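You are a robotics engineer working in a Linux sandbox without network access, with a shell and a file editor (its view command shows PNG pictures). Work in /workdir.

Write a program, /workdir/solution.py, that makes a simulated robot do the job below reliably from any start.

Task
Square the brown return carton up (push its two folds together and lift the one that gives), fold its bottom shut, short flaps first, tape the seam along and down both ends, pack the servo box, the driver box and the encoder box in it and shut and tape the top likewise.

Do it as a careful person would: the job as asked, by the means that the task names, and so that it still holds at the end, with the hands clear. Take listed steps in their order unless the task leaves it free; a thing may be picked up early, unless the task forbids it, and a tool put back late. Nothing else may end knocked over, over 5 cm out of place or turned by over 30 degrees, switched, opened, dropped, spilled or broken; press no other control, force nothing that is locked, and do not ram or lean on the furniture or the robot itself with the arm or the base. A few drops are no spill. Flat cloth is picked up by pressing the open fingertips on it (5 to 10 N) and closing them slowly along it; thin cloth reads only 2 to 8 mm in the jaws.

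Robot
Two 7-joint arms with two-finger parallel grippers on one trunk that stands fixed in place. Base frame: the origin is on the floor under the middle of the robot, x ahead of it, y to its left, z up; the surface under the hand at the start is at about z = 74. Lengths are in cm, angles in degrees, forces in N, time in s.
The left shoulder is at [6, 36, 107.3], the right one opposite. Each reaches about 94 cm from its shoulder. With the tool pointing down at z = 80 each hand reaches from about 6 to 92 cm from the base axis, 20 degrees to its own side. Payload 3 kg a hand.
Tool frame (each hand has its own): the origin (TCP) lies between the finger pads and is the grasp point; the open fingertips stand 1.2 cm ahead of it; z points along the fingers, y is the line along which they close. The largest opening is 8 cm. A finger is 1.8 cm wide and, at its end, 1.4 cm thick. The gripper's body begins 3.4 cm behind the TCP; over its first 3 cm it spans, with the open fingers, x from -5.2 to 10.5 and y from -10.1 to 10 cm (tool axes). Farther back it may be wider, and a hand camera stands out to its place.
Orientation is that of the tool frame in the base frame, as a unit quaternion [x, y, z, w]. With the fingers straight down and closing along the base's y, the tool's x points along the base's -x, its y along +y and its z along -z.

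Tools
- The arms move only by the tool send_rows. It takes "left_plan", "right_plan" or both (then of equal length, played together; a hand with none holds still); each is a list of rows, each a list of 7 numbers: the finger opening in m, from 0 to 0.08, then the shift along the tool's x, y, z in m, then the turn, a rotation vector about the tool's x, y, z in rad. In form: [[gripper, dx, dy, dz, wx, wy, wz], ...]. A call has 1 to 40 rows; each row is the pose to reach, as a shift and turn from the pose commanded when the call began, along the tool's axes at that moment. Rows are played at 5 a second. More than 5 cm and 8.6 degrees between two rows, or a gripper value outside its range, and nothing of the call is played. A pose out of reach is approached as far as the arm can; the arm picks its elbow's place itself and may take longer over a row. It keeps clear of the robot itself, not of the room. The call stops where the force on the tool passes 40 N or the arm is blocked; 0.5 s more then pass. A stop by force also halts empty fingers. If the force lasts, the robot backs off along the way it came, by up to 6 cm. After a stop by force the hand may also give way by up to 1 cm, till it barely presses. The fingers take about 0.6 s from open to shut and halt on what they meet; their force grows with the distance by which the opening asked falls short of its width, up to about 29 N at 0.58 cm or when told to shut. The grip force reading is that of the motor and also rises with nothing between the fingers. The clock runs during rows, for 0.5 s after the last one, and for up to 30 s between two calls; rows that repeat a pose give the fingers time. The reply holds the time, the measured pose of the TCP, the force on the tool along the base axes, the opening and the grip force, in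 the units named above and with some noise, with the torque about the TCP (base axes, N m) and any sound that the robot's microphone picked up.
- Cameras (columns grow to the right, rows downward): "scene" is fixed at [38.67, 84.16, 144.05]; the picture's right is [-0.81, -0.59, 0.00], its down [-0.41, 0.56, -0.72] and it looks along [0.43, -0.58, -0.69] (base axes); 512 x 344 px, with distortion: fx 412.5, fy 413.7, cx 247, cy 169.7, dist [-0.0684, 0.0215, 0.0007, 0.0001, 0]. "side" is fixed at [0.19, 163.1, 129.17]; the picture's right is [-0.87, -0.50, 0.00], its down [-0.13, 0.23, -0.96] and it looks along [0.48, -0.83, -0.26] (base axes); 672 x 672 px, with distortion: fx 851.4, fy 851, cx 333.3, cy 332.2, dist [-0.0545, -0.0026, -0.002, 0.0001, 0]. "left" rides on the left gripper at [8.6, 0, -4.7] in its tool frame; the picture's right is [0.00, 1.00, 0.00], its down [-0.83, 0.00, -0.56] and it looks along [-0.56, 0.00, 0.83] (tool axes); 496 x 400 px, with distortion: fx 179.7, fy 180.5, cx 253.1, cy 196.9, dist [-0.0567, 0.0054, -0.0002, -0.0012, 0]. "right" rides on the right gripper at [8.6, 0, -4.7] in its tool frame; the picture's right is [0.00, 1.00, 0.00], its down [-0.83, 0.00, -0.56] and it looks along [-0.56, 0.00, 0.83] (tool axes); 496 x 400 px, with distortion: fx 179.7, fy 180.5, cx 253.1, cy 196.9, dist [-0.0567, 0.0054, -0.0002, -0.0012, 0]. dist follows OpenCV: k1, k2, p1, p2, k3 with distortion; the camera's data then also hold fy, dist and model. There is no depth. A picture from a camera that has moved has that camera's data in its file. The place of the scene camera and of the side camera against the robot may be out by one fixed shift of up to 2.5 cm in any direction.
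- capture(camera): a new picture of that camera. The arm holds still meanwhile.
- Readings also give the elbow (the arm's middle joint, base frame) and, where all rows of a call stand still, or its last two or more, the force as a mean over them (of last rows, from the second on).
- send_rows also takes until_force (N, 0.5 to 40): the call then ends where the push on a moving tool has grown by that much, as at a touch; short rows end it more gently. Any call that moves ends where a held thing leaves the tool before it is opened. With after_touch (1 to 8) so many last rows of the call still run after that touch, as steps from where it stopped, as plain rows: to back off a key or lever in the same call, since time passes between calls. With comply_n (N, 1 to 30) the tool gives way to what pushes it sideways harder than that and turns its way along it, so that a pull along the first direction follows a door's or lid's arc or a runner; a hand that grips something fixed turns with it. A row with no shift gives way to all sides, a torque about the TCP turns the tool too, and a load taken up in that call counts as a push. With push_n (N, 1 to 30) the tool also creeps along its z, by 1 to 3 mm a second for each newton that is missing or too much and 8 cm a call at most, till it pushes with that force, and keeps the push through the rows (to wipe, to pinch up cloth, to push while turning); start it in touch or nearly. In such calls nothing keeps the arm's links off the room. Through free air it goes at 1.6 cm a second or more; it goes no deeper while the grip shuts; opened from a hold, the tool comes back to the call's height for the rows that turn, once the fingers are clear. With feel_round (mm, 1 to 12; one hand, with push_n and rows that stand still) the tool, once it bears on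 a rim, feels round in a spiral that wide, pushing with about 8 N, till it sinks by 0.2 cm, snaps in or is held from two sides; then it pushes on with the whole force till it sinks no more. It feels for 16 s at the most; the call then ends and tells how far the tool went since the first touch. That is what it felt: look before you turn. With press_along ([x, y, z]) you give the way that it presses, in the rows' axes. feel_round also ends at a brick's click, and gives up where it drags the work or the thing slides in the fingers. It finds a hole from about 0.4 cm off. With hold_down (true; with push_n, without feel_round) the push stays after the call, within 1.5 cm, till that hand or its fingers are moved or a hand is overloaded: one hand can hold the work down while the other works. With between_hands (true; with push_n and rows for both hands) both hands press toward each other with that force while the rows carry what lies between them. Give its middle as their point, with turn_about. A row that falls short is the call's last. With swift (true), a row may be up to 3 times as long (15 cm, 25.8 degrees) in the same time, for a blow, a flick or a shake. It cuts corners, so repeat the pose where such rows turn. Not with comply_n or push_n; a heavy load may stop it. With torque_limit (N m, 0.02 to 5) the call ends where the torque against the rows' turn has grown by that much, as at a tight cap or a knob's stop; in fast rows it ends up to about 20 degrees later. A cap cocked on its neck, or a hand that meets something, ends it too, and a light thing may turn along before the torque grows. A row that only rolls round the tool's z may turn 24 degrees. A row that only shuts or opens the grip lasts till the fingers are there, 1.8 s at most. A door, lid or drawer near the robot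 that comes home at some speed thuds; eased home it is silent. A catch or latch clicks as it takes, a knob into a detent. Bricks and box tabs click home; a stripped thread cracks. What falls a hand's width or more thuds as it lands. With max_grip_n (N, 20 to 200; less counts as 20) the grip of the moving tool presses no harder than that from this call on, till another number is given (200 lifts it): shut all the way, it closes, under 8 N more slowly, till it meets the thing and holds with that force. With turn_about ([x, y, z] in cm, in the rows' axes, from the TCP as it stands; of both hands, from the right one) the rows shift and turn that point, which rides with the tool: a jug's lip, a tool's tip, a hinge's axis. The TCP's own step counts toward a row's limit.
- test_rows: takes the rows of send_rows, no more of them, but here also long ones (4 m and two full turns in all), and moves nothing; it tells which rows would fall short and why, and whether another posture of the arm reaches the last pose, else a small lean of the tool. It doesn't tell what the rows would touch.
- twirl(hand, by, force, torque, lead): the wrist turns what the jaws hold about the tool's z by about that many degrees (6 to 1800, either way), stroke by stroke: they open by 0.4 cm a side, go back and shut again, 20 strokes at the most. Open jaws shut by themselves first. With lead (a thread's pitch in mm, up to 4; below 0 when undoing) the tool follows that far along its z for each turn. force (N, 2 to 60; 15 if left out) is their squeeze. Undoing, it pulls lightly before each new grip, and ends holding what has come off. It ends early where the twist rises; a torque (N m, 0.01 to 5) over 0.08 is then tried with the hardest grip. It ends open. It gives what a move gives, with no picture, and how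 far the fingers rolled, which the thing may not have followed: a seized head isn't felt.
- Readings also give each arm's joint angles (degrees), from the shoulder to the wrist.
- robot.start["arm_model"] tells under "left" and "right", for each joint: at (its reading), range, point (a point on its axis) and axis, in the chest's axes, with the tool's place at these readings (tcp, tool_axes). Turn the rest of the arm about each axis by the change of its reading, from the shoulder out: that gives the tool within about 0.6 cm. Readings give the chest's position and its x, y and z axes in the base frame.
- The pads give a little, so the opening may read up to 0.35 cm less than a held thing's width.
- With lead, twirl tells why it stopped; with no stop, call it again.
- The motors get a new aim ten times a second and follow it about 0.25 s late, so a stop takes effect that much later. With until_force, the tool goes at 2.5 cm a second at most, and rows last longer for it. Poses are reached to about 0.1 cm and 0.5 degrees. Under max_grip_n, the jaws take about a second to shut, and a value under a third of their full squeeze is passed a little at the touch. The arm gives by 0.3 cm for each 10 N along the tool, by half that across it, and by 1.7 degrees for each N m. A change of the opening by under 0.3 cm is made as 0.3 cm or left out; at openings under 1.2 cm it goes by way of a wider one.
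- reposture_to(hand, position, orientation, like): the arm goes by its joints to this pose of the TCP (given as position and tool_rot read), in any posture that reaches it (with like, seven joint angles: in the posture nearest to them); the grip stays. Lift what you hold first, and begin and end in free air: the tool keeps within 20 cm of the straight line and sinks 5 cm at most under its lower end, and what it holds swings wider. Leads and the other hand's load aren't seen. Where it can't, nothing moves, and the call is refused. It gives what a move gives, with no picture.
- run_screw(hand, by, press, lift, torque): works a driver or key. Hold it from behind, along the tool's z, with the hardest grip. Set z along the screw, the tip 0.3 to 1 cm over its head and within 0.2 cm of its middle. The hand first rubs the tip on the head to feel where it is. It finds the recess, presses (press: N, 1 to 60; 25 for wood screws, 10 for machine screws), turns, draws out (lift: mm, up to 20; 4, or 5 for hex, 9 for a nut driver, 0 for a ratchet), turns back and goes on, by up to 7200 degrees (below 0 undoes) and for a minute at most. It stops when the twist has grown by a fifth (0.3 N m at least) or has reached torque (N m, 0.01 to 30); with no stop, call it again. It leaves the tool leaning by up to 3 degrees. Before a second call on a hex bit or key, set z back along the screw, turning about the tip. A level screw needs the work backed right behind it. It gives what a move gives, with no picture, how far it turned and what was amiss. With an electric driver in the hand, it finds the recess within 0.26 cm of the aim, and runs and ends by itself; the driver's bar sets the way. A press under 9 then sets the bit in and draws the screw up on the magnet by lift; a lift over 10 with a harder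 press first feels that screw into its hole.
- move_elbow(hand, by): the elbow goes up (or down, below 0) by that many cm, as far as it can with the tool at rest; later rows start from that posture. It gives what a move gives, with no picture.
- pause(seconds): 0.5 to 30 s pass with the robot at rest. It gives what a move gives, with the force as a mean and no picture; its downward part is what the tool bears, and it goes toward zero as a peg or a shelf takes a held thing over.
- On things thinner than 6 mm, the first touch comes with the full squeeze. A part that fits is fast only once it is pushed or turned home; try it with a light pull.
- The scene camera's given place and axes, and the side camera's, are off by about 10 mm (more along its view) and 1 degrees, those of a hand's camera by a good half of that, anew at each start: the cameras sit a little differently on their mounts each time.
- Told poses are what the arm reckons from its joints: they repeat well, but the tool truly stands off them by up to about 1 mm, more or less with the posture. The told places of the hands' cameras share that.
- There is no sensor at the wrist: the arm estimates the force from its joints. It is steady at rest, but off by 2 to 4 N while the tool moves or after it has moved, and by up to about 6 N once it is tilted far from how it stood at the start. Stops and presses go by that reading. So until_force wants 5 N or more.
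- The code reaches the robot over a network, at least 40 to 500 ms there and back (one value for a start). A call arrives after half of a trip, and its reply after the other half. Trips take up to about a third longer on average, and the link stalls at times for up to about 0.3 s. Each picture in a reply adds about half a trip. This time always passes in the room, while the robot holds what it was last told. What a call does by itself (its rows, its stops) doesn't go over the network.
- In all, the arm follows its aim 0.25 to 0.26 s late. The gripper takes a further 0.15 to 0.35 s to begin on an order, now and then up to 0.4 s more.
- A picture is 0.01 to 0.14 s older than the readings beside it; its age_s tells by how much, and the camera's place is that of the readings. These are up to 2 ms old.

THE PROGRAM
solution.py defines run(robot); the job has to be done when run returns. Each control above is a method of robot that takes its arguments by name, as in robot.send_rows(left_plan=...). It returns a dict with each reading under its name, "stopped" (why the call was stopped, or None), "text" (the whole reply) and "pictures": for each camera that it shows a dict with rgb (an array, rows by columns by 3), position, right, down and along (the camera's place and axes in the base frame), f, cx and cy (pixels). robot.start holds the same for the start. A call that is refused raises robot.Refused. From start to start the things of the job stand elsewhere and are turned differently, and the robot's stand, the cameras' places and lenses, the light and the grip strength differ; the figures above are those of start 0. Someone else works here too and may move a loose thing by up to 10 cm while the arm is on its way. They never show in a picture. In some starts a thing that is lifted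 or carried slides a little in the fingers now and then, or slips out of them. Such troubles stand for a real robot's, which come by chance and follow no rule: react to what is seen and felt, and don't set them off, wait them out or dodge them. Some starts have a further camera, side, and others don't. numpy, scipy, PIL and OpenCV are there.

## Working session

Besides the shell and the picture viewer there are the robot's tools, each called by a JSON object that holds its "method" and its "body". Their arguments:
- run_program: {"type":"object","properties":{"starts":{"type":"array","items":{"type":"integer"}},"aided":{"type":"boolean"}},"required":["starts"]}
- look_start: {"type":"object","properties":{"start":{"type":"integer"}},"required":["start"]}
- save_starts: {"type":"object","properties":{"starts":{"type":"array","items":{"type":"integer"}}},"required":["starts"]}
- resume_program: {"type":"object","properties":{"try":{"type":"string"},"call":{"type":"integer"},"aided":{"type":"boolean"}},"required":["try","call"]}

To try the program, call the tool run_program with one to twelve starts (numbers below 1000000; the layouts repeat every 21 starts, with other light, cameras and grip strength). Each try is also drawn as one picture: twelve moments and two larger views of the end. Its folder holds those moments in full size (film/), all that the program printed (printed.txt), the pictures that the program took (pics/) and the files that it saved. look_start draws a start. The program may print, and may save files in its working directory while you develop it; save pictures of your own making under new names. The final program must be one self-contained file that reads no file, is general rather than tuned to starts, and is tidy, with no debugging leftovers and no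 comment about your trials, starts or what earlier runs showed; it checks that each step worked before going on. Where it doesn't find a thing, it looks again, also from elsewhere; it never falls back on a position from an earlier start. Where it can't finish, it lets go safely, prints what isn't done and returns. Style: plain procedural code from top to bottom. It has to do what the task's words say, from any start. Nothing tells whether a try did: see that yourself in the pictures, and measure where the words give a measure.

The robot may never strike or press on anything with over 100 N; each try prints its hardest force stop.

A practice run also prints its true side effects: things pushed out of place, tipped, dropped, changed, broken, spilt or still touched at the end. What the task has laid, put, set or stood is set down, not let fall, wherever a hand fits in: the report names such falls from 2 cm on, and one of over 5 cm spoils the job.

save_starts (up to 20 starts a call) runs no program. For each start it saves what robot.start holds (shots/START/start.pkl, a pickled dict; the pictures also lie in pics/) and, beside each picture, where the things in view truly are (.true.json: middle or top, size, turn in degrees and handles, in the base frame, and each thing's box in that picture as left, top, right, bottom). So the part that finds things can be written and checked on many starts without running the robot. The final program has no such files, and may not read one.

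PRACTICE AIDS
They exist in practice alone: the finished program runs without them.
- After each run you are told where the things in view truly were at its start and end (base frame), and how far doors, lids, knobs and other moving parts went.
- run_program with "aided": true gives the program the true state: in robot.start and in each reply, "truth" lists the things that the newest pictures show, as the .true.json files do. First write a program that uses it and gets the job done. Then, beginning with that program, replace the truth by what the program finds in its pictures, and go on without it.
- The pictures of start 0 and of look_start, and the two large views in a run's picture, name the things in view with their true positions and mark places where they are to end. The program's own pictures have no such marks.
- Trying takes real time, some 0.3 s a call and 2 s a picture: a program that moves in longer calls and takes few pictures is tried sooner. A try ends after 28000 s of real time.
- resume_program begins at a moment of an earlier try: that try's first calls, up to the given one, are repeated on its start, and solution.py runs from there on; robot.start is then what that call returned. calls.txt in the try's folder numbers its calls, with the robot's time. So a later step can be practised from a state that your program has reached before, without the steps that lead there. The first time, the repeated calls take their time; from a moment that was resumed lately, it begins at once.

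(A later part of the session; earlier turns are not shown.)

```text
truly, parts that move: brown return carton left bottom flap turns from 90 (shut) to 0 (open) degrees: 0 at the start, 0 to 162.5 on the way, 89.7 at the end; brown return carton front bottom flap turns from 90 (shut) to 0 (open) degrees: 0 at the start, 0 to 90.5 on the way, 90 at the end; brown return carton right bottom flap turns from 90 (shut) to 0 (open) degrees: -0 at the start, -0 to 156 on the way, 89.7 at the end; brown return carton left wall turns from 90 (shut) to 0 (open) degrees: 2 at the start, 2 to 135 on the way, 88.8 at the end; brown return carton back bottom flap turns from 90 (shut) to 0 (open) degrees: 0 at the start, 0 to 90.6 on the way, 90 at the end; brown return carton back wall turns from 90 (shut) to 0 (open) degrees: 178 at the start, 45 to 178 on the way, 91.2 at the end; brown return carton left top flap turns from 90 (shut) to 0 (open) degrees: 0 at the start, -137.8 to 122.8 on the way, 90 at the end; brown return carton front top flap turns from 90 (shut) to 0 (open) degrees: 0 at the start, -103 to 90.3 on the way, 90.3 at the end
DONE

start 171: the program ran to its end; ended at 1129 s after 449 calls; force stops 0; side effects: none; picture: runs/093_start171/film.png
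truly, at the start (base frame, cm): brown return carton middle [76.3, 31.4, 74.2], turned -100.0 degrees; servo box middle [84.7, 63.9, 76.1], turned -99.0 degrees; brown return carton inside top [72.4, 32.1, 81.3], turned -100.0 degrees; driver box middle [65.4, 50.8, 75.5], turned 36.0 degrees; encoder box middle [81.5, -23.2, 75.7], turned -162.0 degrees; brown return carton right bottom flap middle [65.9, 15.9, 74.4], turned to -0.0 degrees (shut 90.0, open 0.0); red tape gun middle [76.4, -4.1, 76.9], turned 18.0 degrees; brown return carton back bottom flap middle [66.0, 19.0, 75.1], turned to 0.0 degrees (shut 90.0, open 0.0); brown return carton back wall middle [74.0, 17.6, 75.1], turned to 178.0 degrees (shut 90.0, open 0.0); brown return carton left bottom flap middle [69.2, 35.7, 74.8], turned to 0.0 degrees (shut 90.0, open 0.0); brown return carton front bottom flap middle [68.3, 32.8, 74.2], turned to 0.0 degrees (shut 90.0, open 0.0); brown return carton back top flap middle [82.0, 16.3, 75.1], turned to 0.0 degrees (shut 90.0, open 0.0); brown return carton left wall middle [76.8, 34.4, 74.8], turned to 2.0 degrees (shut 90.0, open 0.0)
truly, at the end (base frame, cm): brown return carton middle [70.7, 17.8, 78.7], turned -92.0 degrees; servo box middle [64.3, 24.1, 76.8], turned 179.0 degrees; brown return carton inside top [63.6, 18.0, 74.8], turned -92.0 degrees; driver box middle [64.0, 11.7, 76.2], turned 177.0 degrees; encoder box middle [64.0, 17.0, 76.2], turned 179.0 degrees; brown return carton left top flap middle [63.8, 24.4, 82.9], turned to 90.0 degrees (shut 90.0, open 0.0); brown return carton left wall middle [63.8, 28.0, 78.7], turned to 88.6 degrees (shut 90.0, open 0.0); brown return carton back top flap middle [59.9, 17.8, 83.3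], turned to 90.3 degrees (shut 90.0, open 0.0); brown return carton front top flap middle [67.2, 17.9, 83.3], turned to 90.3 degrees (shut 90.0, open 0.0); brown return carton left bottom flap middle [63.8, 24.4, 74.5], turned to 89.7 degrees (shut 90.0, open 0.0); brown return carton back wall middle [56.4, 17.8, 78.7], turned to 91.4 degrees (shut 90.0, open 0.0); red tape gun middle [76.7, -4.0, 76.9], turned 19.0 degrees; brown return carton right top flap middle [63.3, 11.2, 82.9], turned to 90.0 degrees (shut 90.0, open 0.0); brown return carton back bottom flap middle [59.9, 17.8, 74.2], turned to 90.0 degrees (shut 90.0, open 0.0); brown return carton right wall middle [63.3, 7.6, 78.7], turned to 88.6 degrees (shut 90.0, open 0.0); brown return carton front bottom flap middle [67.2, 17.9, 74.2], turned to 90.0 degrees (shut 90.0, open 0.0)
truly, parts that move: brown return carton right bottom flap turns from 90 (shut) to 0 (open) degrees: -0 at the start, -0 to 159.9 on the way, 89.7 at the end; brown return carton back bottom flap turns from 90 (shut) to 0 (open) degrees: 0 at the start, 0 to 90.6 on the way, 90 at the end; brown return carton back wall turns from 90 (shut) to 0 (open) degrees: 178 at the start, 45 to 178 on the way, 91.4 at the end; brown return carton left bottom flap turns from 90 (shut) to 0 (open) degrees: 0 at the start, 0 to 159.7 on the way, 89.7 at the end; brown return carton front bottom flap turns from 90 (shut) to 0 (open) degrees: 0 at the start, 0 to 90.7 on the way, 90 at the end; brown return carton back top flap turns from 90 (shut) to 0 (open) degrees: 0 at the start, -104.6 to 90.4 on the way, 90.3 at the end; brown return carton left wall turns from 90 (shut) to 0 (open) degrees: 2 at the start, 2 to 135 on the way, 88.6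 at the end; brown return carton left top flap turns from 90 (shut) to 0 (open) degrees: 0 at the start, -137.6 to 122.8 on the way, 90 at the end
While 12: 262 the jaws missed the servo box
DONE

start 172: the program ran to its end; ended at 1201 s after 511 calls; force stops 0; side effects: none; picture: runs/093_start172/film.png
truly, at the start (base frame, cm): brown return carton middle [66.5, 30.1, 74.2], turned -84.0 degrees; servo box middle [68.6, 54.4, 76.1], turned 173.0 degrees; brown return carton inside top [62.6, 29.7, 81.3], turned -84.0 degrees; driver box middle [85.1, 47.5, 75.5], turned 121.0 degrees; encoder box middle [73.4, -17.2, 75.7], turned -152.0 degrees; red tape gun middle [75.8, -3.3, 76.9], turned -4.0 degrees; brown return carton left bottom flap middle [58.5, 32.3, 74.8], turned to 0.0 degrees (shut 90.0, open 0.0); brown return carton right bottom flap middle [60.4, 12.4, 74.4], turned to -0.0 degrees (shut 90.0, open 0.0); brown return carton back bottom flap middle [59.8, 15.4, 75.1], turned to 0.0 degrees (shut 90.0, open 0.0); brown return carton right wall middle [68.1, 13.1, 74.4], turned to 2.0 degrees (shut 90.0, open 0.0); brown return carton front bottom flap middle [58.4, 29.3, 74.2], turned to 0.0 degrees (shut 90.0, open 0.0); brown return carton back wall middle [67.9, 16.1, 75.1], turned to 178.0 degrees (shut 90.0, open 0.0); brown return carton left wall middle [66.2, 33.1, 74.8], turned to 2.0 degrees (shut 90.0, open 0.0); brown return carton right top flap middle [75.9, 13.9, 74.4], turned to -0.0 degrees (shut 90.0, open 0.0); brown return carton back top flap middle [76.0, 16.9, 75.1], turned to 0.0 degrees (shut 90.0, open 0.0); brown return carton left top flap middle [73.9, 33.8, 74.8], turned to 0.0 degrees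 (shut 90.0, open 0.0)
truly, at the end (base frame, cm): brown return carton middle [70.7, 18.8, 78.7], turned -92.0 degrees; servo box middle [64.3, 25.6, 76.8], turned -1.0 degrees; brown return carton inside top [63.5, 19.0, 74.8], turned -92.0 degrees; driver box middle [64.1, 12.5, 76.2], turned -2.0 degrees; encoder box middle [64.3, 18.2, 76.0], turned 0.0 degrees; brown return carton left top flap middle [63.8, 25.3, 82.9], turned to 90.0 degrees (shut 90.0, open 0.0); brown return carton left wall middle [63.8, 28.9, 78.7], turned to 87.3 degrees (shut 90.0, open 0.0); brown return carton back top flap middle [59.9, 18.5, 83.3], turned to 90.3 degrees (shut 90.0, open 0.0); brown return carton front top flap middle [67.1, 18.9, 83.3], turned to 90.3 degrees (shut 90.0, open 0.0); brown return carton left bottom flap middle [63.8, 25.3, 74.5], turned to 89.7 degrees (shut 90.0, open 0.0); brown return carton back wall middle [56.3, 18.6, 78.7], turned to 92.7 degrees (shut 90.0, open 0.0); brown return carton right top flap middle [63.2, 12.1, 82.9], turned to 90.0 degrees (shut 90.0, open 0.0); red tape gun middle [76.1, -3.2, 76.9], turned -4.0 degrees; brown return carton back bottom flap middle [59.9, 18.5, 74.2], turned to 90.0 degrees (shut 90.0, open 0.0); brown return carton front bottom flap middle [67.1, 18.9, 74.2], turned to 90.0 degrees (shut 90.0, open 0.0); brown return carton right wall middle [63.2, 8.5, 78.7], turned to 87.3 degrees (shut 90.0, open 0.0)
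truly, parts that move: brown return carton left bottom flap turns from 90 (shut) to 0 (open) degrees: 0 at the start, 0 to 157.8 on the way, 89.7 at the end; brown return carton right bottom flap turns from 90 (shut) to 0 (open) degrees: -0 at the start, -0 to 156.9 on the way, 89.7 at the end; brown return carton back bottom flap turns from 90 (shut) to 0 (open) degrees: 0 at the start, 0 to 90.5 on the way, 90 at the end; brown return carton right wall turns from 90 (shut) to 0 (open) degrees: 2 at the start, 2 to 135 on the way, 87.3 at the end; brown return carton front bottom flap turns from 90 (shut) to 0 (open) degrees: 0 at the start, 0 to 90.4 on the way, 90 at the end; brown return carton back wall turns from 90 (shut) to 0 (open) degrees: 178 at the start, 45 to 178 on the way, 92.7 at the end; brown return carton left wall turns from 90 (shut) to 0 (open) degrees: 2 at the start, 2 to 135 on the way, 87.3 at the end; brown return carton right top flap turns from 90 (shut) to 0 (open) degrees: -0 at the start, -135 to 126.1 on the way, 90 at the end
While 3: 29 the encoder box has been moved
While 13: 316 stopped in row 4 (left hand): the held thing left the tool; the comman
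DONE

start 173: the program ran to its end; ended at 1246 s after 443 calls; force stops 0; side effects: none; picture: runs/093_start173/film.png
truly, at the start (base frame, cm): brown return carton middle [66.5, 33.2, 74.2], turned -82.0 degrees; servo box middle [66.8, 55.7, 76.1], turned 105.0 degrees; brown return carton inside top [62.5, 32.7, 81.3], turned -82.0 degrees; driver box middle [72.5, 69.2, 75.5], turned 136.0 degrees; encoder box middle [76.5, -14.9, 75.7], turned 79.0 degrees; red tape gun middle [72.0, 3.8, 76.9], turned 1.0 degrees; brown return carton right bottom flap middle [61.1, 15.3, 74.4], turned to -0.0 degrees (shut 90.0, open 0.0); brown return carton right wall middle [68.7, 16.3, 74.4], turned to 2.0 degrees (shut 90.0, open 0.0); brown return carton back bottom flap middle [60.3, 18.3, 75.1], turned to 0.0 degrees (shut 90.0, open 0.0); brown return carton back wall middle [68.3, 19.3, 75.1], turned to 178.0 degrees (shut 90.0, open 0.0); brown return carton left bottom flap middle [58.4, 35.2, 74.8], turned to 0.0 degrees (shut 90.0, open 0.0); brown return carton front bottom flap middle [58.4, 32.1, 74.2], turned to 0.0 degrees (shut 90.0, open 0.0); brown return carton back top flap middle [76.4, 20.4, 75.1], turned to 0.0 degrees (shut 90.0, open 0.0); brown return carton left wall middle [66.1, 36.2, 74.8], turned to 2.0 degrees (shut 90.0, open 0.0)
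truly, at the end (base frame, cm): brown return carton middle [70.7, 25.8, 78.7], turned -92.0 degrees; servo box middle [64.1, 31.7, 76.8], turned -3.0 degrees; brown return carton inside top [63.6, 26.1, 74.8], turned -92.0 degrees; driver box middle [64.0, 19.9, 76.2], turned -2.0 degrees; encoder box middle [63.9, 25.1, 76.2], turned 178.0 degrees; brown return carton left top flap middle [63.9, 32.6, 82.9], turned to 89.9 degrees (shut 90.0, open 0.0); brown return carton left wall middle [63.9, 36.2, 78.7], turned to 89.3 degrees (shut 90.0, open 0.0); brown return carton back top flap middle [59.9, 26.1, 83.3], turned to 90.3 degrees (shut 90.0, open 0.0); brown return carton front top flap middle [67.2, 25.9, 83.3], turned to 90.2 degrees (shut 90.0, open 0.0); brown return carton back wall middle [56.4, 26.2, 78.7], turned to 90.7 degrees (shut 90.0, open 0.0); brown return carton left bottom flap middle [63.9, 32.6, 74.5], turned to 89.7 degrees (shut 90.0, open 0.0); brown return carton right top flap middle [63.3, 19.4, 82.9], turned to 89.9 degrees (shut 90.0, open 0.0); brown return carton back bottom flap middle [59.9, 26.1, 74.2], turned to 90.0 degrees (shut 90.0, open 0.0); brown return carton front bottom flap middle [67.2, 25.9, 74.2], turned to 90.0 degrees (shut 90.0, open 0.0); brown return carton right wall middle [63.2, 15.8, 78.7], turned to 89.3 degrees (shut 90.0, open 0.0); brown return carton right bottom flap middle [63.3, 19.4, 74.5], turned to 89.7 degrees (shut 90.0, open 0.0)
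truly, parts that move: brown return carton right bottom flap turns from 90 (shut) to 0 (open) degrees: -0 at the start, -0 to 156.7 on the way, 89.7 at the end; brown return carton right wall turns from 90 (shut) to 0 (open) degrees: 2 at the start, 2 to 135 on the way, 89.3 at the end; brown return carton back bottom flap turns from 90 (shut) to 0 (open) degrees: 0 at the start, 0 to 90.5 on the way, 90 at the end; brown return carton back wall turns from 90 (shut) to 0 (open) degrees: 178 at the start, 45 to 178 on the way, 90.7 at the end; brown return carton left bottom flap turns from 90 (shut) to 0 (open) degrees: 0 at the start, 0 to 162.1 on the way, 89.7 at the end; brown return carton front bottom flap turns from 90 (shut) to 0 (open) degrees: 0 at the start, 0 to 90.8 on the way, 90 at the end; brown return carton back top flap turns from 90 (shut) to 0 (open) degrees: 0 at the start, -104.2 to 90.4 on the way, 90.3 at the end; brown return carton left wall turns from 90 (shut) to 0 (open) degrees: 2 at the start, 2 to 135 on the way, 89.3 at the end
While 12: 262 the servo box has been moved
DONE

start 174: the program ran to its end; ended at 1167 s after 444 calls; force stops 0; side effects: none; picture: runs/093_start174/film.png
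truly, at the start (base frame, cm): brown return carton middle [73.8, 34.0, 74.2], turned -99.0 degrees; servo box middle [65.6, 67.5, 76.1], turned 174.0 degrees; brown return carton inside top [69.9, 34.6, 81.3], turned -99.0 degrees; driver box middle [84.7, 67.3, 75.5], turned -116.0 degrees; encoder box middle [74.3, -18.6, 75.7], turned 60.0 degrees; brown return carton right bottom flap middle [63.5, 18.5, 74.4], turned to -0.0 degrees (shut 90.0, open 0.0); red tape gun middle [82.2, -1.8, 76.9], turned 3.0 degrees; brown return carton back bottom flap middle [63.5, 21.5, 75.1], turned to 0.0 degrees (shut 90.0, open 0.0); brown return carton back wall middle [71.6, 20.2, 75.1], turned to 178.0 degrees (shut 90.0, open 0.0); brown return carton back top flap middle [79.6, 18.9, 75.1], turned to 0.0 degrees (shut 90.0, open 0.0)
truly, at the end (base frame, cm): brown return carton middle [75.4, 20.4, 78.7], turned -92.0 degrees; servo box middle [68.8, 27.3, 76.8], turned -1.0 degrees; brown return carton inside top [68.2, 20.6, 74.8], turned -92.0 degrees; driver box middle [68.8, 14.7, 76.2], turned 178.0 degrees; encoder box middle [68.9, 20.2, 76.0], turned 179.0 degrees; brown return carton left top flap middle [68.5, 27.1, 82.9], turned to 89.8 degrees (shut 90.0, open 0.0); brown return carton left wall middle [68.5, 30.7, 78.7], turned to 88.8 degrees (shut 90.0, open 0.0); brown return carton back top flap middle [64.6, 20.5, 83.3], turned to 90.1 degrees (shut 90.0, open 0.0); brown return carton front top flap middle [71.8, 20.5, 83.3], turned to 90.1 degrees (shut 90.0, open 0.0); brown return carton back wall middle [61.0, 20.6, 78.7], turned to 91.2 degrees (shut 90.0, open 0.0); brown return carton left bottom flap middle [68.5, 27.1, 74.5], turned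 to 89.7 degrees (shut 90.0, open 0.0); brown return carton right top flap middle [67.9, 13.9, 82.9], turned to 89.8 degrees (shut 90.0, open 0.0); brown return carton back bottom flap middle [64.6, 20.5, 74.2], turned to 90.0 degrees (shut 90.0, open 0.0); brown return carton front bottom flap middle [71.8, 20.5, 74.2], turned to 90.0 degrees (shut 90.0, open 0.0)
truly, parts that move: brown return carton right bottom flap turns from 90 (shut) to 0 (open) degrees: -0 at the start, -0 to 158.3 on the way, 89.7 at the end; brown return carton back bottom flap turns from 90 (shut) to 0 (open) degrees: 0 at the start, 0 to 90.4 on the way, 90 at the end; brown return carton back wall turns from 90 (shut) to 0 (open) degrees: 178 at the start, 45 to 178 on the way, 91.2 at the end; brown return carton back top flap turns from 90 (shut) to 0 (open) degrees: 0 at the start, -107.3 to 90.2 on the way, 90.1 at the end; brown return carton left bottom flap turns from 90 (shut) to 0 (open) degrees: 0 at the start, 0 to 159 on the way, 89.7 at the end; brown return carton front bottom flap turns from 90 (shut) to 0 (open) degrees: 0 at the start, 0 to 90.3 on the way, 90 at the end; brown return carton left wall turns from 90 (shut) to 0 (open) degrees: 2 at the start, 2 to 135 on the way, 88.8 at the end; brown return carton left top flap turns from 90 (shut) to 0 (open) degrees: 0 at the start, -136.2 to 122.9 on the way, 89.8 at the end
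While 3: 29 the encoder box has been moved
DONE

start 175: the program ran to its end; ended at 1165 s after 473 calls; force stops 0; side effects: none; picture: runs/093_start175/film.png
truly, at the start (base frame, cm): brown return carton middle [73.1, 33.3, 74.2], turned -113.0 degrees; servo box middle [63.8, 52.3, 76.1], turned 94.0 degrees; brown return carton inside top [69.5, 34.8, 81.3], turned -113.0 degrees; driver box middle [79.0, 62.4, 75.5], turned 155.0 degrees; encoder box middle [80.3, -22.4, 75.7], turned -132.0 degrees; red tape gun middle [72.2, -3.6, 76.9], turned -1.0 degrees; brown return carton right wall middle [66.4, 17.6, 74.4], turned to 2.0 degrees (shut 90.0, open 0.0); brown return carton right bottom flap middle [59.3, 20.7, 74.4], turned to -0.0 degrees (shut 90.0, open 0.0); brown return carton back wall middle [67.6, 20.4, 75.1], turned to 178.0 degrees (shut 90.0, open 0.0); brown return carton right top flap middle [73.6, 14.6, 74.4], turned to -0.0 degrees (shut 90.0, open 0.0); brown return carton back bottom flap middle [60.2, 23.6, 75.1], turned to 0.0 degrees (shut 90.0, open 0.0); brown return carton back top flap middle [75.1, 17.2, 75.1], turned to 0.0 degrees (shut 90.0, open 0.0); brown return carton left bottom flap middle [67.2, 39.1, 74.8], turned to 0.0 degrees (shut 90.0, open 0.0); brown return carton front bottom flap middle [65.7, 36.5, 74.2], turned to 0.0 degrees (shut 90.0, open 0.0); brown return carton left wall middle [74.3, 36.0, 74.8], turned to 2.0 degrees (shut 90.0, open 0.0); brown return carton front top flap middle [80.6, 30.1, 74.2], turned to 0.0 degrees (shut 90.0, open 0.0)
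truly, at the end (base frame, cm): brown return carton middle [70.5, 18.6, 78.7], turned -92.0 degrees; servo box middle [64.0, 25.0, 76.8], turned -2.0 degrees; brown return carton inside top [63.3, 18.8, 74.8], turned -92.0 degrees; driver box middle [63.4, 12.3, 76.2], turned -4.0 degrees; encoder box middle [63.7, 18.8, 76.0], turned -1.0 degrees; brown return carton left top flap middle [63.6, 25.2, 82.9], turned to 90.0 degrees (shut 90.0, open 0.0); brown return carton left wall middle [63.6, 28.7, 78.7], turned to 88.0 degrees (shut 90.0, open 0.0); brown return carton back top flap middle [59.7, 18.4, 83.3], turned to 90.3 degrees (shut 90.0, open 0.0); brown return carton front top flap middle [66.9, 18.7, 83.3], turned to 90.3 degrees (shut 90.0, open 0.0); brown return carton left bottom flap middle [63.6, 25.2, 74.5], turned to 89.7 degrees (shut 90.0, open 0.0); brown return carton back wall middle [56.1, 18.5, 78.7], turned to 92.0 degrees (shut 90.0, open 0.0); red tape gun middle [72.4, -3.6, 76.9], turned -1.0 degrees; brown return carton right top flap middle [63.0, 12.0, 82.9], turned to 90.0 degrees (shut 90.0, open 0.0); brown return carton back bottom flap middle [59.7, 18.4, 74.2], turned to 90.0 degrees (shut 90.0, open 0.0); brown return carton front bottom flap middle [66.9, 18.7, 74.2], turned to 90.0 degrees (shut 90.0, open 0.0); brown return carton right wall middle [63.0, 8.4, 78.7], turned to 88.0 degrees (shut 90.0, open 0.0)
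truly, parts that move: brown return carton right wall turns from 90 (shut) to 0 (open) degrees: 2 at the start, 2 to 135 on the way, 88 at the end; brown return carton right bottom flap turns from 90 (shut) to 0 (open) degrees: -0 at the start, -0 to 153.4 on the way, 89.7 at the end; brown return carton back wall turns from 90 (shut) to 0 (open) degrees: 178 at the start, 45 to 178 on the way, 92 at the end; brown return carton right top flap turns from 90 (shut) to 0 (open) degrees: -0 at the start, -139.2 to 127.5 on the way, 90 at the end; brown return carton back bottom flap turns from 90 (shut) to 0 (open) degrees: 0 at the start, 0 to 90.5 on the way, 90 at the end; brown return carton back top flap turns from 90 (shut) to 0 (open) degrees: 0 at the start, -101.8 to 90.3 on the way, 90.3 at the end; brown return carton left bottom flap turns from 90 (shut) to 0 (open) degrees: 0 at the start, 0 to 158.8 on the way, 89.7 at the end; brown return carton front bottom flap turns from 90 (shut) to 0 (open) degrees: 0 at the start, 0 to 90.4 on the way, 90 at the end
While 13: 284 the driver box has been moved
DONE

start 176: the program ran to its end; ended at 1084 s after 450 calls; force stops 0; side effects: none; picture: runs/093_start176/film.png
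truly, at the start (base frame, cm): brown return carton middle [73.6, 28.4, 74.2], turned -85.0 degrees; servo box middle [75.4, 51.1, 76.1], turned -178.0 degrees; brown return carton inside top [69.6, 28.1, 81.3], turned -85.0 degrees; driver box middle [82.7, 69.5, 75.5], turned -10.0 degrees; encoder box middle [69.9, -24.6, 75.7], turned -20.0 degrees; brown return carton right bottom flap middle [67.2, 10.8, 74.4], turned to -0.0 degrees (shut 90.0, open 0.0); brown return carton back bottom flap middle [66.6, 13.8, 75.1], turned to 0.0 degrees (shut 90.0, open 0.0); brown return carton right wall middle [74.9, 11.4, 74.4], turned to 2.0 degrees (shut 90.0, open 0.0); brown return carton back wall middle [74.7, 14.4, 75.1], turned to 178.0 degrees (shut 90.0, open 0.0); red tape gun middle [77.8, -3.0, 76.9], turned -13.0 degrees; brown return carton front bottom flap middle [65.5, 27.7, 74.2], turned to 0.0 degrees (shut 90.0, open 0.0); brown return carton left bottom flap middle [65.6, 30.8, 74.8], turned to 0.0 degrees (shut 90.0, open 0.0); brown return carton back top flap middle [82.8, 15.1, 75.1], turned to 0.0 degrees (shut 90.0, open 0.0); brown return carton left wall middle [73.4, 31.4, 74.8], turned to 2.0 degrees (shut 90.0, open 0.0)
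truly, at the end (base frame, cm): brown return carton middle [75.4, 18.8, 78.7], turned -92.0 degrees; servo box middle [68.6, 25.1, 76.8], turned -2.0 degrees; brown return carton inside top [68.2, 19.1, 74.8], turned -92.0 degrees; driver box middle [67.9, 12.6, 76.2], turned 178.0 degrees; encoder box middle [68.3, 18.0, 76.2], turned 178.0 degrees; brown return carton left top flap middle [68.6, 25.4, 82.9], turned to 90.0 degrees (shut 90.0, open 0.0); brown return carton left wall middle [68.6, 29.0, 78.7], turned to 87.7 degrees (shut 90.0, open 0.0); brown return carton back top flap middle [64.6, 18.7, 83.3], turned to 90.3 degrees (shut 90.0, open 0.0); brown return carton front top flap middle [71.8, 18.9, 83.3], turned to 90.3 degrees (shut 90.0, open 0.0); brown return carton back wall middle [61.0, 18.8, 78.7], turned to 92.3 degrees (shut 90.0, open 0.0); brown return carton left bottom flap middle [68.6, 25.4, 74.5], turned to 89.7 degrees (shut 90.0, open 0.0); brown return carton right top flap middle [67.8, 12.2, 82.9], turned to 90.0 degrees (shut 90.0, open 0.0); brown return carton back bottom flap middle [64.6, 18.7, 74.2], turned to 90.0 degrees (shut 90.0, open 0.0); red tape gun middle [78.0, -3.1, 76.9], turned -13.0 degrees; brown return carton front bottom flap middle [71.8, 18.9, 74.2], turned to 90.0 degrees (shut 90.0, open 0.0); brown return carton right wall middle [67.8, 8.6, 78.7], turned to 87.7 degrees (shut 90.0, open 0.0)
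truly, parts that move: brown return carton right bottom flap turns from 90 (shut) to 0 (open) degrees: -0 at the start, -0 to 156.8 on the way, 89.7 at the end; brown return carton back bottom flap turns from 90 (shut) to 0 (open) degrees: 0 at the start, 0 to 90.5 on the way, 90 at the end; brown return carton right wall turns from 90 (shut) to 0 (open) degrees: 2 at the start, 2 to 135 on the way, 87.7 at the end; brown return carton back wall turns from 90 (shut) to 0 (open) degrees: 178 at the start, 45 to 178 on the way, 92.3 at the end; brown return carton front bottom flap turns from 90 (shut) to 0 (open) degrees: 0 at the start, 0 to 90.5 on the way, 90 at the end; brown return carton left bottom flap turns from 90 (shut) to 0 (open) degrees: 0 at the start, 0 to 158.5 on the way, 89.7 at the end; brown return carton back top flap turns from 90 (shut) to 0 (open) degrees: 0 at the start, -106 to 90.3 on the way, 90.3 at the end; brown return carton left wall turns from 90 (shut) to 0 (open) degrees: 2 at the start, 2 to 135 on the way, 87.7 at the end
While 12: 245 the jaws missed the servo box
DONE

start 177: the program ran to its end; ended at 1066 s after 418 calls; force stops 0; side effects: none; picture: runs/093_start177/film.png
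truly, at the start (base frame, cm): brown return carton middle [70.8, 41.8, 74.2], turned -88.0 degrees; servo box middle [69.0, 61.1, 76.1], turned -105.0 degrees; brown return carton inside top [66.8, 41.6, 81.3], turned -88.0 degrees; driver box middle [69.5, 71.5, 75.5], turned 174.0 degrees; encoder box middle [67.8, -16.4, 75.7], turned -87.0 degrees; red tape gun middle [72.3, 4.1, 76.9], turned -10.0 degrees; brown return carton right bottom flap middle [63.7, 24.5, 74.4], turned to -0.0 degrees (shut 90.0, open 0.0); brown return carton back bottom flap middle [63.2, 27.5, 75.1], turned to 0.0 degrees (shut 90.0, open 0.0); brown return carton right wall middle [71.4, 24.8, 74.4], turned to 2.0 degrees (shut 90.0, open 0.0); brown return carton back wall middle [71.3, 27.8, 75.1], turned to 178.0 degrees (shut 90.0, open 0.0); brown return carton back top flap middle [79.4, 28.1, 75.1], turned to 0.0 degrees (shut 90.0, open 0.0); brown return carton front bottom flap middle [62.6, 41.5, 74.2], turned to 0.0 degrees (shut 90.0, open 0.0)
truly, at the end (base frame, cm): brown return carton middle [70.7, 25.9, 78.7], turned -92.0 degrees; servo box middle [64.4, 32.4, 76.8], turned 177.0 degrees; brown return carton inside top [63.5, 26.2, 74.8], turned -92.0 degrees; driver box middle [63.4, 20.2, 76.2], turned -3.0 degrees; encoder box middle [64.0, 25.5, 76.1], turned -1.0 degrees; brown return carton left top flap middle [63.8, 32.7, 82.9], turned to 89.7 degrees (shut 90.0, open 0.0); brown return carton left wall middle [63.9, 36.3, 78.7], turned to 89.0 degrees (shut 90.0, open 0.0); brown return carton back top flap middle [59.9, 26.1, 83.3], turned to 90.0 degrees (shut 90.0, open 0.0); brown return carton front top flap middle [67.1, 26.1, 83.3], turned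 to 89.9 degrees (shut 90.0, open 0.0); brown return carton back wall middle [56.3, 26.3, 78.7], turned to 91.0 degrees (shut 90.0, open 0.0); brown return carton left bottom flap middle [63.8, 32.7, 74.5], turned to 89.7 degrees (shut 90.0, open 0.0); brown return carton right top flap middle [63.1, 19.5, 82.9], turned to 89.7 degrees (shut 90.0, open 0.0); brown return carton back bottom flap middle [59.9, 26.1, 74.2], turned to 90.0 degrees (shut 90.0, open 0.0); brown return carton front bottom flap middle [67.1, 26.1, 74.2], turned to 90.0 degrees (shut 90.0, open 0.0); brown return carton right wall middle [63.0, 15.9, 78.7], turned to 89.0 degrees (shut 90.0, open 0.0); brown return carton right bottom flap middle [63.1, 19.5, 74.5], turned to 89.7 degrees (shut 90.0, open 0.0)
truly, parts that move: brown return carton right bottom flap turns from 90 (shut) to 0 (open) degrees: -0 at the start, -0 to 158.5 on the way, 89.7 at the end; brown return carton back bottom flap turns from 90 (shut) to 0 (open) degrees: 0 at the start, 0 to 90.6 on the way, 90 at the end; brown return carton right wall turns from 90 (shut) to 0 (open) degrees: 2 at the start, 2 to 135 on the way, 89 at the end; brown return carton back wall turns from 90 (shut) to 0 (open) degrees: 178 at the start, 45 to 178 on the way, 91 at the end; brown return carton back top flap turns from 90 (shut) to 0 (open) degrees: 0 at the start, -105.3 to 90 on the way, 90 at the end; brown return carton front bottom flap turns from 90 (shut) to 0 (open) degrees: 0 at the start, 0 to 90.7 on the way, 90 at the end; brown return carton left bottom flap turns from 90 (shut) to 0 (open) degrees: 0 at the start, 0 to 159.3 on the way, 89.7 at the end; brown return carton left wall turns from 90 (shut) to 0 (open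) degrees: 2 at the start, 2 to 135 on the way, 89 at the end
DONE

start 178: the program ran to its end; ended at 1568 s after 672 calls; force stops 0; side effects: none; picture: runs/093_start178/film.png
truly, at the start (base frame, cm): brown return carton middle [65.0, 32.2, 74.2], turned -67.0 degrees; servo box middle [68.7, 51.1, 76.1], turned -60.0 degrees; brown return carton inside top [61.3, 30.6, 81.3], turned -67.0 degrees; driver box middle [80.0, 57.3, 75.5], turned -145.0 degrees; encoder box middle [81.4, -21.1, 75.7], turned -47.0 degrees; brown return carton back bottom flap middle [63.0, 16.1, 75.1], turned to 0.0 degrees (shut 90.0, open 0.0); brown return carton back wall middle [70.5, 19.3, 75.1], turned to 178.0 degrees (shut 90.0, open 0.0); brown return carton front bottom flap middle [57.5, 28.9, 74.2], turned to 0.0 degrees (shut 90.0, open 0.0); brown return carton left bottom flap middle [56.7, 31.9, 74.8], turned to 0.0 degrees (shut 90.0, open 0.0); red tape gun middle [78.8, -2.1, 76.9], turned 8.0 degrees; brown return carton left wall middle [63.8, 34.9, 74.8], turned to 2.0 degrees (shut 90.0, open 0.0); brown return carton back top flap middle [78.0, 22.5, 75.1], turned to 0.0 degrees (shut 90.0, open 0.0)
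truly, at the end (base frame, cm): brown return carton middle [70.5, 20.1, 78.7], turned -93.0 degrees; servo box middle [64.1, 26.7, 76.8], turned 178.0 degrees; brown return carton inside top [63.4, 20.5, 74.8], turned -93.0 degrees; driver box middle [63.6, 14.3, 76.2], turned 178.0 degrees; encoder box middle [63.9, 19.7, 76.2], turned -2.0 degrees; brown return carton left top flap middle [63.8, 26.8, 82.9], turned to 90.0 degrees (shut 90.0, open 0.0); brown return carton left wall middle [63.8, 30.4, 78.7], turned to 87.8 degrees (shut 90.0, open 0.0); brown return carton back top flap middle [59.7, 20.1, 83.3], turned to 90.3 degrees (shut 90.0, open 0.0); brown return carton front top flap middle [67.0, 20.3, 83.3], turned to 90.3 degrees (shut 90.0, open 0.0); brown return carton left bottom flap middle [63.8, 26.8, 74.5], turned to 89.7 degrees (shut 90.0, open 0.0); brown return carton back wall middle [56.2, 20.3, 78.7], turned to 92.2 degrees (shut 90.0, open 0.0); brown return carton right top flap middle [62.9, 13.6, 82.9], turned to 90.0 degrees (shut 90.0, open 0.0); brown return carton back bottom flap middle [59.7, 20.1, 74.2], turned to 90.0 degrees (shut 90.0, open 0.0); brown return carton front bottom flap middle [67.0, 20.3, 74.2], turned to 90.0 degrees (shut 90.0, open 0.0); red tape gun middle [78.9, -2.0, 76.9], turned 8.0 degrees; brown return carton right wall middle [62.9, 10.0, 78.7], turned to 87.8 degrees (shut 90.0, open 0.0)
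truly, parts that move: brown return carton back bottom flap turns from 90 (shut) to 0 (open) degrees: 0 at the start, 0 to 90.5 on the way, 90 at the end; brown return carton back wall turns from 90 (shut) to 0 (open) degrees: 178 at the start, 45 to 178 on the way, 92.2 at the end; brown return carton front bottom flap turns from 90 (shut) to 0 (open) degrees: 0 at the start, 0 to 90.4 on the way, 90 at the end; brown return carton left bottom flap turns from 90 (shut) to 0 (open) degrees: 0 at the start, 0 to 159.4 on the way, 89.7 at the end; brown return carton left wall turns from 90 (shut) to 0 (open) degrees: 2 at the start, 2 to 135 on the way, 87.8 at the end; brown return carton back top flap turns from 90 (shut) to 0 (open) degrees: 0 at the start, -101 to 90.3 on the way, 90.3 at the end; brown return carton left top flap turns from 90 (shut) to 0 (open) degrees: 0 at the start, -137 to 122.9 on the way, 90 at the end; brown return carton front top flap turns from 90 (shut) to 0 (open) degrees: 0 at the start, -100.7 to 90.3 on the way, 90.3 at the end
While 12: 264 stopped in row 11 (left hand): the held thing left the tool; the comma
While 12: the servo box slipped out of the fingers
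While 14: 396 the encoder box was not found
While 14: 501 the encoder box was not found
While 16: 584 stopped in row 6 (right hand): the held thing left the tool; the comma
DONE

start 179: the program ran to its end; ended at 1128 s after 454 calls; force stops 0; side effects: none; picture: runs/093_start179/film.png
truly, at the start (base frame, cm): brown return carton middle [72.3, 36.0, 74.2], turned -90.0 degrees; servo box middle [75.7, 68.7, 76.1], turned -180.0 degrees; brown return carton inside top [68.3, 36.0, 81.3], turned -90.0 degrees; driver box middle [67.7, 57.2, 75.5], turned -73.0 degrees; encoder box middle [64.7, -14.8, 75.7], turned -165.0 degrees; brown return carton right bottom flap middle [64.6, 19.0, 74.4], turned to -0.0 degrees (shut 90.0, open 0.0); brown return carton back bottom flap middle [64.2, 22.0, 75.1], turned to 0.0 degrees (shut 90.0, open 0.0); brown return carton left bottom flap middle [64.6, 39.0, 74.8], turned to 0.0 degrees (shut 90.0, open 0.0); red tape gun middle [75.2, 2.4, 76.9], turned 2.0 degrees; brown return carton front bottom flap middle [64.2, 36.0, 74.2], turned to 0.0 degrees (shut 90.0, open 0.0); brown return carton right wall middle [72.3, 19.0, 74.4], turned to 2.0 degrees (shut 90.0, open 0.0); brown return carton back wall middle [72.3, 22.0, 75.1], turned to 178.0 degrees (shut 90.0, open 0.0)
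truly, at the end (base frame, cm): brown return carton middle [70.8, 24.6, 78.7], turned -91.0 degrees; servo box middle [64.2, 30.7, 76.8], turned -1.0 degrees; brown return carton inside top [63.7, 24.7, 74.8], turned -91.0 degrees; driver box middle [64.2, 18.4, 76.2], turned 178.0 degrees; encoder box middle [64.5, 23.9, 76.2], turned -1.0 degrees; brown return carton left top flap middle [63.9, 31.0, 82.9], turned to 90.0 degrees (shut 90.0, open 0.0); brown return carton left wall middle [63.8, 34.5, 78.7], turned to 87.3 degrees (shut 90.0, open 0.0); brown return carton back top flap middle [60.0, 24.1, 83.3], turned to 90.3 degrees (shut 90.0, open 0.0); brown return carton front top flap middle [67.3, 24.6, 83.3], turned to 90.3 degrees (shut 90.0, open 0.0); brown return carton back wall middle [56.5, 24.2, 78.7], turned to 92.7 degrees (shut 90.0, open 0.0); brown return carton left bottom flap middle [63.9, 31.0, 74.5], turned to 89.7 degrees (shut 90.0, open 0.0); brown return carton right top flap middle [63.4, 17.7, 82.9], turned to 90.0 degrees (shut 90.0, open 0.0); brown return carton back bottom flap middle [60.0, 24.1, 74.2], turned to 90.0 degrees (shut 90.0, open 0.0); brown return carton front bottom flap middle [67.3, 24.6, 74.2], turned to 90.0 degrees (shut 90.0, open 0.0); brown return carton right wall middle [63.5, 14.2, 78.7], turned to 87.3 degrees (shut 90.0, open 0.0); brown return carton right bottom flap middle [63.4, 17.7, 74.5], turned to 89.7 degrees (shut 90.0, open 0.0)
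truly, parts that move: brown return carton right bottom flap turns from 90 (shut) to 0 (open) degrees: -0 at the start, -0 to 152.1 on the way, 89.7 at the end; brown return carton back bottom flap turns from 90 (shut) to 0 (open) degrees: 0 at the start, 0 to 90.4 on the way, 90 at the end; brown return carton left bottom flap turns from 90 (shut) to 0 (open) degrees: 0 at the start, 0 to 162.4 on the way, 89.7 at the end; brown return carton front bottom flap turns from 90 (shut) to 0 (open) degrees: 0 at the start, 0 to 90.6 on the way, 90 at the end; brown return carton right wall turns from 90 (shut) to 0 (open) degrees: 2 at the start, 2 to 135 on the way, 87.3 at the end; brown return carton back wall turns from 90 (shut) to 0 (open) degrees: 178 at the start, 45 to 178 on the way, 92.7 at the end; brown return carton left wall turns from 90 (shut) to 0 (open) degrees: 2 at the start, 2 to 135 on the way, 87.3 at the end; brown return carton left top flap turns from 90 (shut) to 0 (open) degrees: 0 at the start, -140 to 122.9 on the way, 90 at the end
DONE
```

```bash
cd /workdir; dev/sm 093
```

```text
093_start168 17 t=1219 enc65 penc52 slide 0.5 slides 4 grip 39.0
  E@13   found inside driver box [ 68.    9.4 177.6] s0.85 err [-0.06  0.79] -0.4
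093_start169 17 t=1274 pser27 bot34 slide 0.5 slides 5 grip 41.0
  T@1 call 26: 1 27 the servo box has been moved
  T@1 call 54: 1 54 stopped in row 5 (left hand): the held thing left the tool; the commanded pose is now the measure
  E@5   found flat carton [68.86 18.32] -83 s0.74 err [-4.72 -4.94] -20.3
  E@5   found flat carton [68.37 18.02] -88 s0.75 err [-5.21 -5.24] -25.0
  E@8   carton bottom [68.01 20.26] 111 sh1 s0.34 [] err [-1.08 -0.54] -8.5 true [95, 96, 90, 90]
  T@12 call 332: 12 332 stopped in row 4 (left hand): the held thing left the tool; the commanded pose is now the measu
093_start170 17 t=1066  slide 0.2 slides 4 grip 42.2
093_start171 17 t=1129  slide 0.4 slides 4 grip 30.1
  T@12 call 262: 12 262 the jaws missed the servo box
  E@14   found inside driver box [ 63.3   8.3 172. ] s0.76 err [-0.04  0.25] -5.0
093_start172 17 t=1201 penc12 slide 0.2 slides 7 grip 37.1
  T@3 call 28: 3 29 the encoder box has been moved
  T@13 call 316: 13 316 stopped in row 4 (left hand): the held thing left the tool; the commanded pose is now the measu
093_start173 17 t=1246 pser4 slide 0.3 slides 4 grip 21.3
  T@12 call 261: 12 262 the servo box has been moved
093_start174 17 t=1167 penc2 bot50 top52 slide 0.2 slides 4 grip 27.4
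  T@3 call 28: 3 29 the encoder box has been moved
093_start175 17 t=1165 pdri5 slide 0.4 slides 5 grip 41.1
  T@13 call 283: 13 284 the driver box has been moved
  E@13   found inside driver box [ 62.6   9.  175.9] s0.86 err [-0.08  0.86] -0.1
093_start176 17 t=1084 bot52 slide 0.4 slides 4 grip 36.5
  T@12 call 245: 12 245 the jaws missed the servo box
093_start177 17 t=1066 hal52 slide 0.2 slides 4 grip 24.3
093_start178 17 t=1568  slide 3.0 slides 4 grip 36.4
  S@12 264 pack:988 L62.8,5 ng left the tool; the commanded pose is now the measured one
  T@12 call 264: 12 264 stopped in row 11 (left hand): the held thing left the tool; the commanded pose is now the meas
  T@14 call 395: 14 396 the encoder box was not found
  T@14 call 501: 14 501 the encoder box was not found
  T@16 call 584: 16 584 stopped in row 6 (right hand): the held thing left the tool; the commanded pose is now the meas
093_start179 17 t=1128  slide 0.6 slides 5 grip 21.1
```

```bash
cd /workdir; grep -n "TROUBLE\|####" runs/093_start178/log.txt | cut -c1-150; awk '/^#### 14/,/^#### 15/' runs/093_start178/log.txt | grep -v "survey" | cut -c1-170 | head -90
```

```text
10:#### 1 finding the table and the things t=32
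27:#### 2 moving the servo box aside t=74
29:#### 3 moving the driver box aside t=76
31:#### 4 moving the encoder box aside t=77
48:#### 5 laying the tape gun ready t=113
87:#### 6 squaring the carton up t=221
100:#### 7 standing it bottom up t=254
115:#### 8 folding its bottom shut t=315
191:#### 9 taping its bottom t=531
204:#### 10 laying it on its wall t=561
217:#### 11 standing it upright t=591
232:#### 12 opening its top t=656
245:TROUBLE 12 264 stopped in row 11 (left hand): the held thing left the tool; the commanded pose is now the measured one
284:#### 13 packing the servo box t=785
307:#### 14 packing the driver box t=849
336:TROUBLE 14 396 the encoder box was not found
387:TROUBLE 14 501 the encoder box was not found
424:#### 15 packing the encoder box t=1233
445:#### 16 folding its top shut t=1305
457:TROUBLE 16 584 stopped in row 6 (right hand): the held thing left the tool; the commanded pose is now the measured one
542:#### 17 taping its top t=1568
#### 14 packing the driver box t=849
338 carton_views:745 L53.0,28.2,103.9 F0,-1,2 R51.9,1.4,104.2 F1,-0,0 q15,1,24 | bb=90 fb=90 rb=90  
   carton top [63.38 14.41] 88 sh-1 s0.76 [-70 -71 -48 -52] err [0.17 0.  ] 0.9 true [-72, -72, -52, -52]
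341 rest_both:251 L58.0,46.1,106.1 F1,-2,1 R58.0,-25.0,106.1 F0,1,-0 |   
342 look_down:661 R81.3,-21.2,89.3 F1,2,-1 | fb=90 rb=90  
344 look_down:661 |   
346 rest_both:251 R58.0,-25.0,106.0 F2,-0,0 | bb=90  
365 rest_both:251 L58.0,46.0,106.1 F0,-2,2 q24,-3,-34 R58.0,-25.0,106.0 F1,2,-0 q-14,-2,25 |   
366 place_elbow:233 L58.0,46.0,106.0 F0,0,3 R58.0,-25.0,106.0 F0,2,-1 q-14,-2,26 | bb=90  
367 place_elbow:233 L58.1,46.0,106.0 F-0,-0,3 R58.0,-25.0,106.0 F-0,0,-0 |   
368 rest_both:251 |   
387 rest_both:251 L58.1,46.1,106.0 F-0,-2,1 q25,-3,-35 R58.0,-25.0,106.0 F0,-0,0 |   
388 place_elbow:233 L58.0,46.0,106.0 F0,0,2 R58.1,-25.0,106.0 F0,0,-1 | bb=90  
389 look_down:661 R81.0,-21.6,89.4 F1,2,0 | fb=90 rb=90  
391 look_down:661 R80.8,-21.4,89.3 F2,1,-1 |   
393 look_down:661 R88.8,-24.9,94.4 F1,0,-1 q-14,60,32 | bb=90  
395 look_down:661 R87.7,-11.8,92.9 F1,2,-0 | fb=90 rb=90  
TROUBLE 14 396 the encoder box was not found
397 rest:245 |   
398 rest:245 R58.0,-25.0,106.1 F1,0,-1 | bb=90  
399 carton_views:745 L53.0,28.3,104.0 F0,-1,2 R51.9,1.4,104.0 F1,0,-1 q17,2,22 | fb=90 rb=90  
   carton top [63.37 14.44] 88 sh-0 s0.78 [-70 -70 -49 -52] err [0.15 0.04] 1.0 true [-72, -72, -52, -52]
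402 rest_both:251 L58.0,46.0,106.0 F1,-2,2 R57.9,-25.1,106.0 F2,0,-0 |   
403 look_down:661 R81.5,-21.2,89.5 F1,1,0 | fb=90 rb=90  
405 look_down:661 R81.2,-21.1,89.3 F1,0,0 |   
407 rest_both:251 R58.0,-24.9,106.0 F0,0,-1 |   
426 rest_both:251 L58.0,46.0,106.0 F1,-0,0 q21,-3,-32 R57.9,-25.0,106.1 F0,1,-1 q-12,-2,24 |   
427 place_elbow:233 L58.1,46.0,106.0 F0,-0,0 R57.9,-24.9,106.1 F1,2,-1 q-12,-2,24 | bb=90  
428 place_elbow:233 L58.0,46.0,106.0 F-1,-0,1 R58.0,-24.9,105.9 F1,2,-0 |   
429 look_down:661 R81.4,-21.3,89.5 F1,1,0 | fb=90 rb=90  
431 look_down:661 R81.3,-21.1,89.3 F0,0,0 |   
433 rest_both:251 R58.0,-24.9,106.0 F1,0,0 | bb=90  
452 rest_both:251 L57.9,46.0,106.1 F-0,-1,2 q52,-6,-62 R58.0,-25.0,106.1 F2,1,-2 |   
453 place_elbow:233 L58.0,46.0,106.0 F-0,-1,1 R58.1,-25.0,106.0 F2,0,-2 |   
454 rest_both:251 | bb=90  
473 rest_both:251 L58.0,46.0,106.0 F0,-0,1 q16,-3,-27 R58.0,-25.0,106.1 F1,2,-1 q-17,-2,29 |   
474 place_elbow:233 L58.0,46.0,106.0 F1,-1,-1 R58.0,-25.0,106.1 F1,1,-2 q-17,-2,29 |   
475 place_elbow:233 L58.0,46.0,106.0 F2,-0,-0 R58.0,-24.9,106.0 F1,1,-1 |   
476 look_down:661 R81.4,-21.4,89.3 F1,1,0 | fb=90 rb=90  
478 look_down:661 R81.2,-21.0,89.4 F1,1,1 |   
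480 rest_both:251 R58.0,-25.1,106.0 F1,-0,-1 | bb=90  
499 rest_both:251 L58.0,45.9,106.0 F0,-1,1 q39,-3,-49 R57.9,-24.9,106.1 F2,2,1 q-13,-2,24 |   
500 place_elbow:233 L58.0,46.0,106.0 F2,-1,3 R57.9,-24.9,106.1 F1,2,0 q-13,-2,24 |   
501 place_elbow:233 L58.0,46.0,106.0 F2,-1,3 R58.0,-24.9,106.0 F1,1,-0 |   
TROUBLE 14 501 the encoder box was not found
502 rest:245 | bb=90  
503 rest:245 |   
504 carton_views:745 L52.9,28.3,104.0 F2,-0,1 R52.0,1.4,104.0 F0,2,1 | fb=90 rb=90  
   carton top [63.38 14.42] 88 sh-0 s0.76 [-70 -70 -49 -52] err [0.17 0.01] 0.9 true [-72, -72, -52, -52]
507 rest_both:251 L58.0,46.1,106.0 F-0,0,2 R58.1,-25.0,106.0 F-1,1,0 |   
508 look_down:661 R81.4,-21.4,89.2 F0,1,0 | fb=90 rb=90  
510 look_down:661 R81.3,-21.1,89.4 F0,1,-0 |   
512 rest_both:251 R57.9,-25.0,105.9 F1,2,-2 | bb=90  
531 rest_both:251 L57.9,46.0,106.0 F1,-2,1 q47,-5,-57 R58.0,-25.0,106.0 F2,2,-0 |   
532 place_elbow:233 L58.0,46.0,106.0 F0,-0,2 R58.0,-25.0,106.1 F1,1,-1 |   
533 look_down:661 R81.4,-21.1,89.3 F1,1,-1 | fb=90 rb=90  
535 look_down:661 R81.2,-21.1,89.3 F1,1,0 |   
   found encoder box [ 81.55 -20.98] -47 s0.87 err [0.15 0.12] 0.2
537 pick_up:822 R81.5,-20.9,82.5 F0,-0,-1 o7.22 q-3,58,23 |   
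   pre encoder box s0.89
539 pick_up:825 R81.4,-20.9,77.6 F2,1,-0 o7.22 q-2,64,22 | bb=90  
540 pick_up:827 R81.4,-20.9,77.6 F2,1,-0 o4.92 q-2,64,22 | [encod_81.5,-21.0,75.7_y-47_t0]  
   grip right 17.0
541 pack:987 R81.4,-20.9,78.6 F1,1,-2 o4.92 q-2,62,22 | [encod_81.4,-21.0,76.7_y-47_t0]  
542 pack:988 R63.6,13.9,93.2 F1,1,-2 o4.92 q18,50,36 | [encod_63.7,13.8,91.3_y-2_t1]  
543 pack:989 R63.6,13.9,79.7 F0,1,-0 o4.92 q21,62,31 | [encod_63.8,13.8,77.7_y-2_t1]  
544 release:834 R63.7,13.9,79.7 F0,1,1 o5.62 q21,62,31 | [servo_64.0,20.8,76.8_y178_t0] [drive_63.5,8.5,76.2_y178_t0] [encod_63.8,13.9,76.3_y-2_t4]  
545 pack:994 R63.5,13.9,82.7 F0,1,-1 o5.62 q20,58,32 |   
546 pack:995 R63.5,13.9,94.6 F0,1,0 o5.62 q19,49,36 |   
547 look_down:661 R63.3,12.5,97.5 F0,1,-0 q27,50,24 |   
549 look_down:661 R61.9,13.1,97.5 F1,2,-0 |   
   found inside servo box [ 64.   20.9 177.9] s0.90 err [0.05 0.13] -0.1
   found inside driver box [ 63.6   8.6 177.9] s0.90 err [0.13 0.05] -0.1
   found inside encoder box [63.9 14.1 -1.9] s0.94 err [0.06 0.16] 0.1
551 rest:245 R58.0,-25.0,106.0 F1,1,-1 |   
#### 15 packing the encoder box t=1233
```

```bash
cd /workdir; awk '/^5[0-9] /,/^66 /' runs/093_start169/log.txt | cut -c1-200 | head -30; echo; awk '/^329 /,/^342 /' runs/093_start169/log.txt | cut -c1-200 | head -30
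```

```text
50 pick_up:822 L86.0,50.5,82.0 F-3,-1,-3 o7.40 q-28,63,26 |   
   pre servo box s0.91
52 pick_up:825 L86.0,50.6,76.9 F-0,1,0 o7.40 q-27,69,24 | C70.4,29.5,74.2_y-63_t0  
53 pick_up:827 L86.0,50.6,76.9 F-0,2,-0 o5.12 q-27,69,24 | [servo_86.6,50.8,76.1_y-169_t0]  
   grip left 19.1
54 put_down:840 L83.4,53.5,82.3 F0,1,-0 o4.15 q-32,59,26 | [servo_86.6,50.6,76.1_y-169_t0]  stopped in row 5 (left hand): the held thing left the tool; the commanded pose is now the measured one
TROUBLE 1 54 stopped in row 5 (left hand): the held thing left the tool; the commanded pose is now the measured one
55 back_off:1610 L83.4,53.5,82.3 F0,-0,0 o1.65 q-32,59,26 |   
   grip left 0.1
56 rest:245 L83.4,53.5,82.3 F0,-0,0 o0.00 q-32,59,26 |   
57 back_off:1610 |   
   grip left 0.0
58 rest:245 L58.1,46.0,106.0 F-0,0,1 q-32,-2,21 |   
59 place_elbow:233 L58.0,46.0,106.0 F-1,1,2 R58.0,-25.0,106.0 F0,0,0 |   
60 rest:245 |   
61 rest:245 |   
#### 2 moving the servo box aside t=128
62 rest:245 |   
#### 3 moving the driver box aside t=129
63 rest:245 |   
#### 4 moving the encoder box aside t=130
64 look_down:661 R77.0,-8.8,96.1 F-0,0,1 |   
66 look_down:661 R75.2,-6.9,96.3 F-0,-0,-0 |   
```

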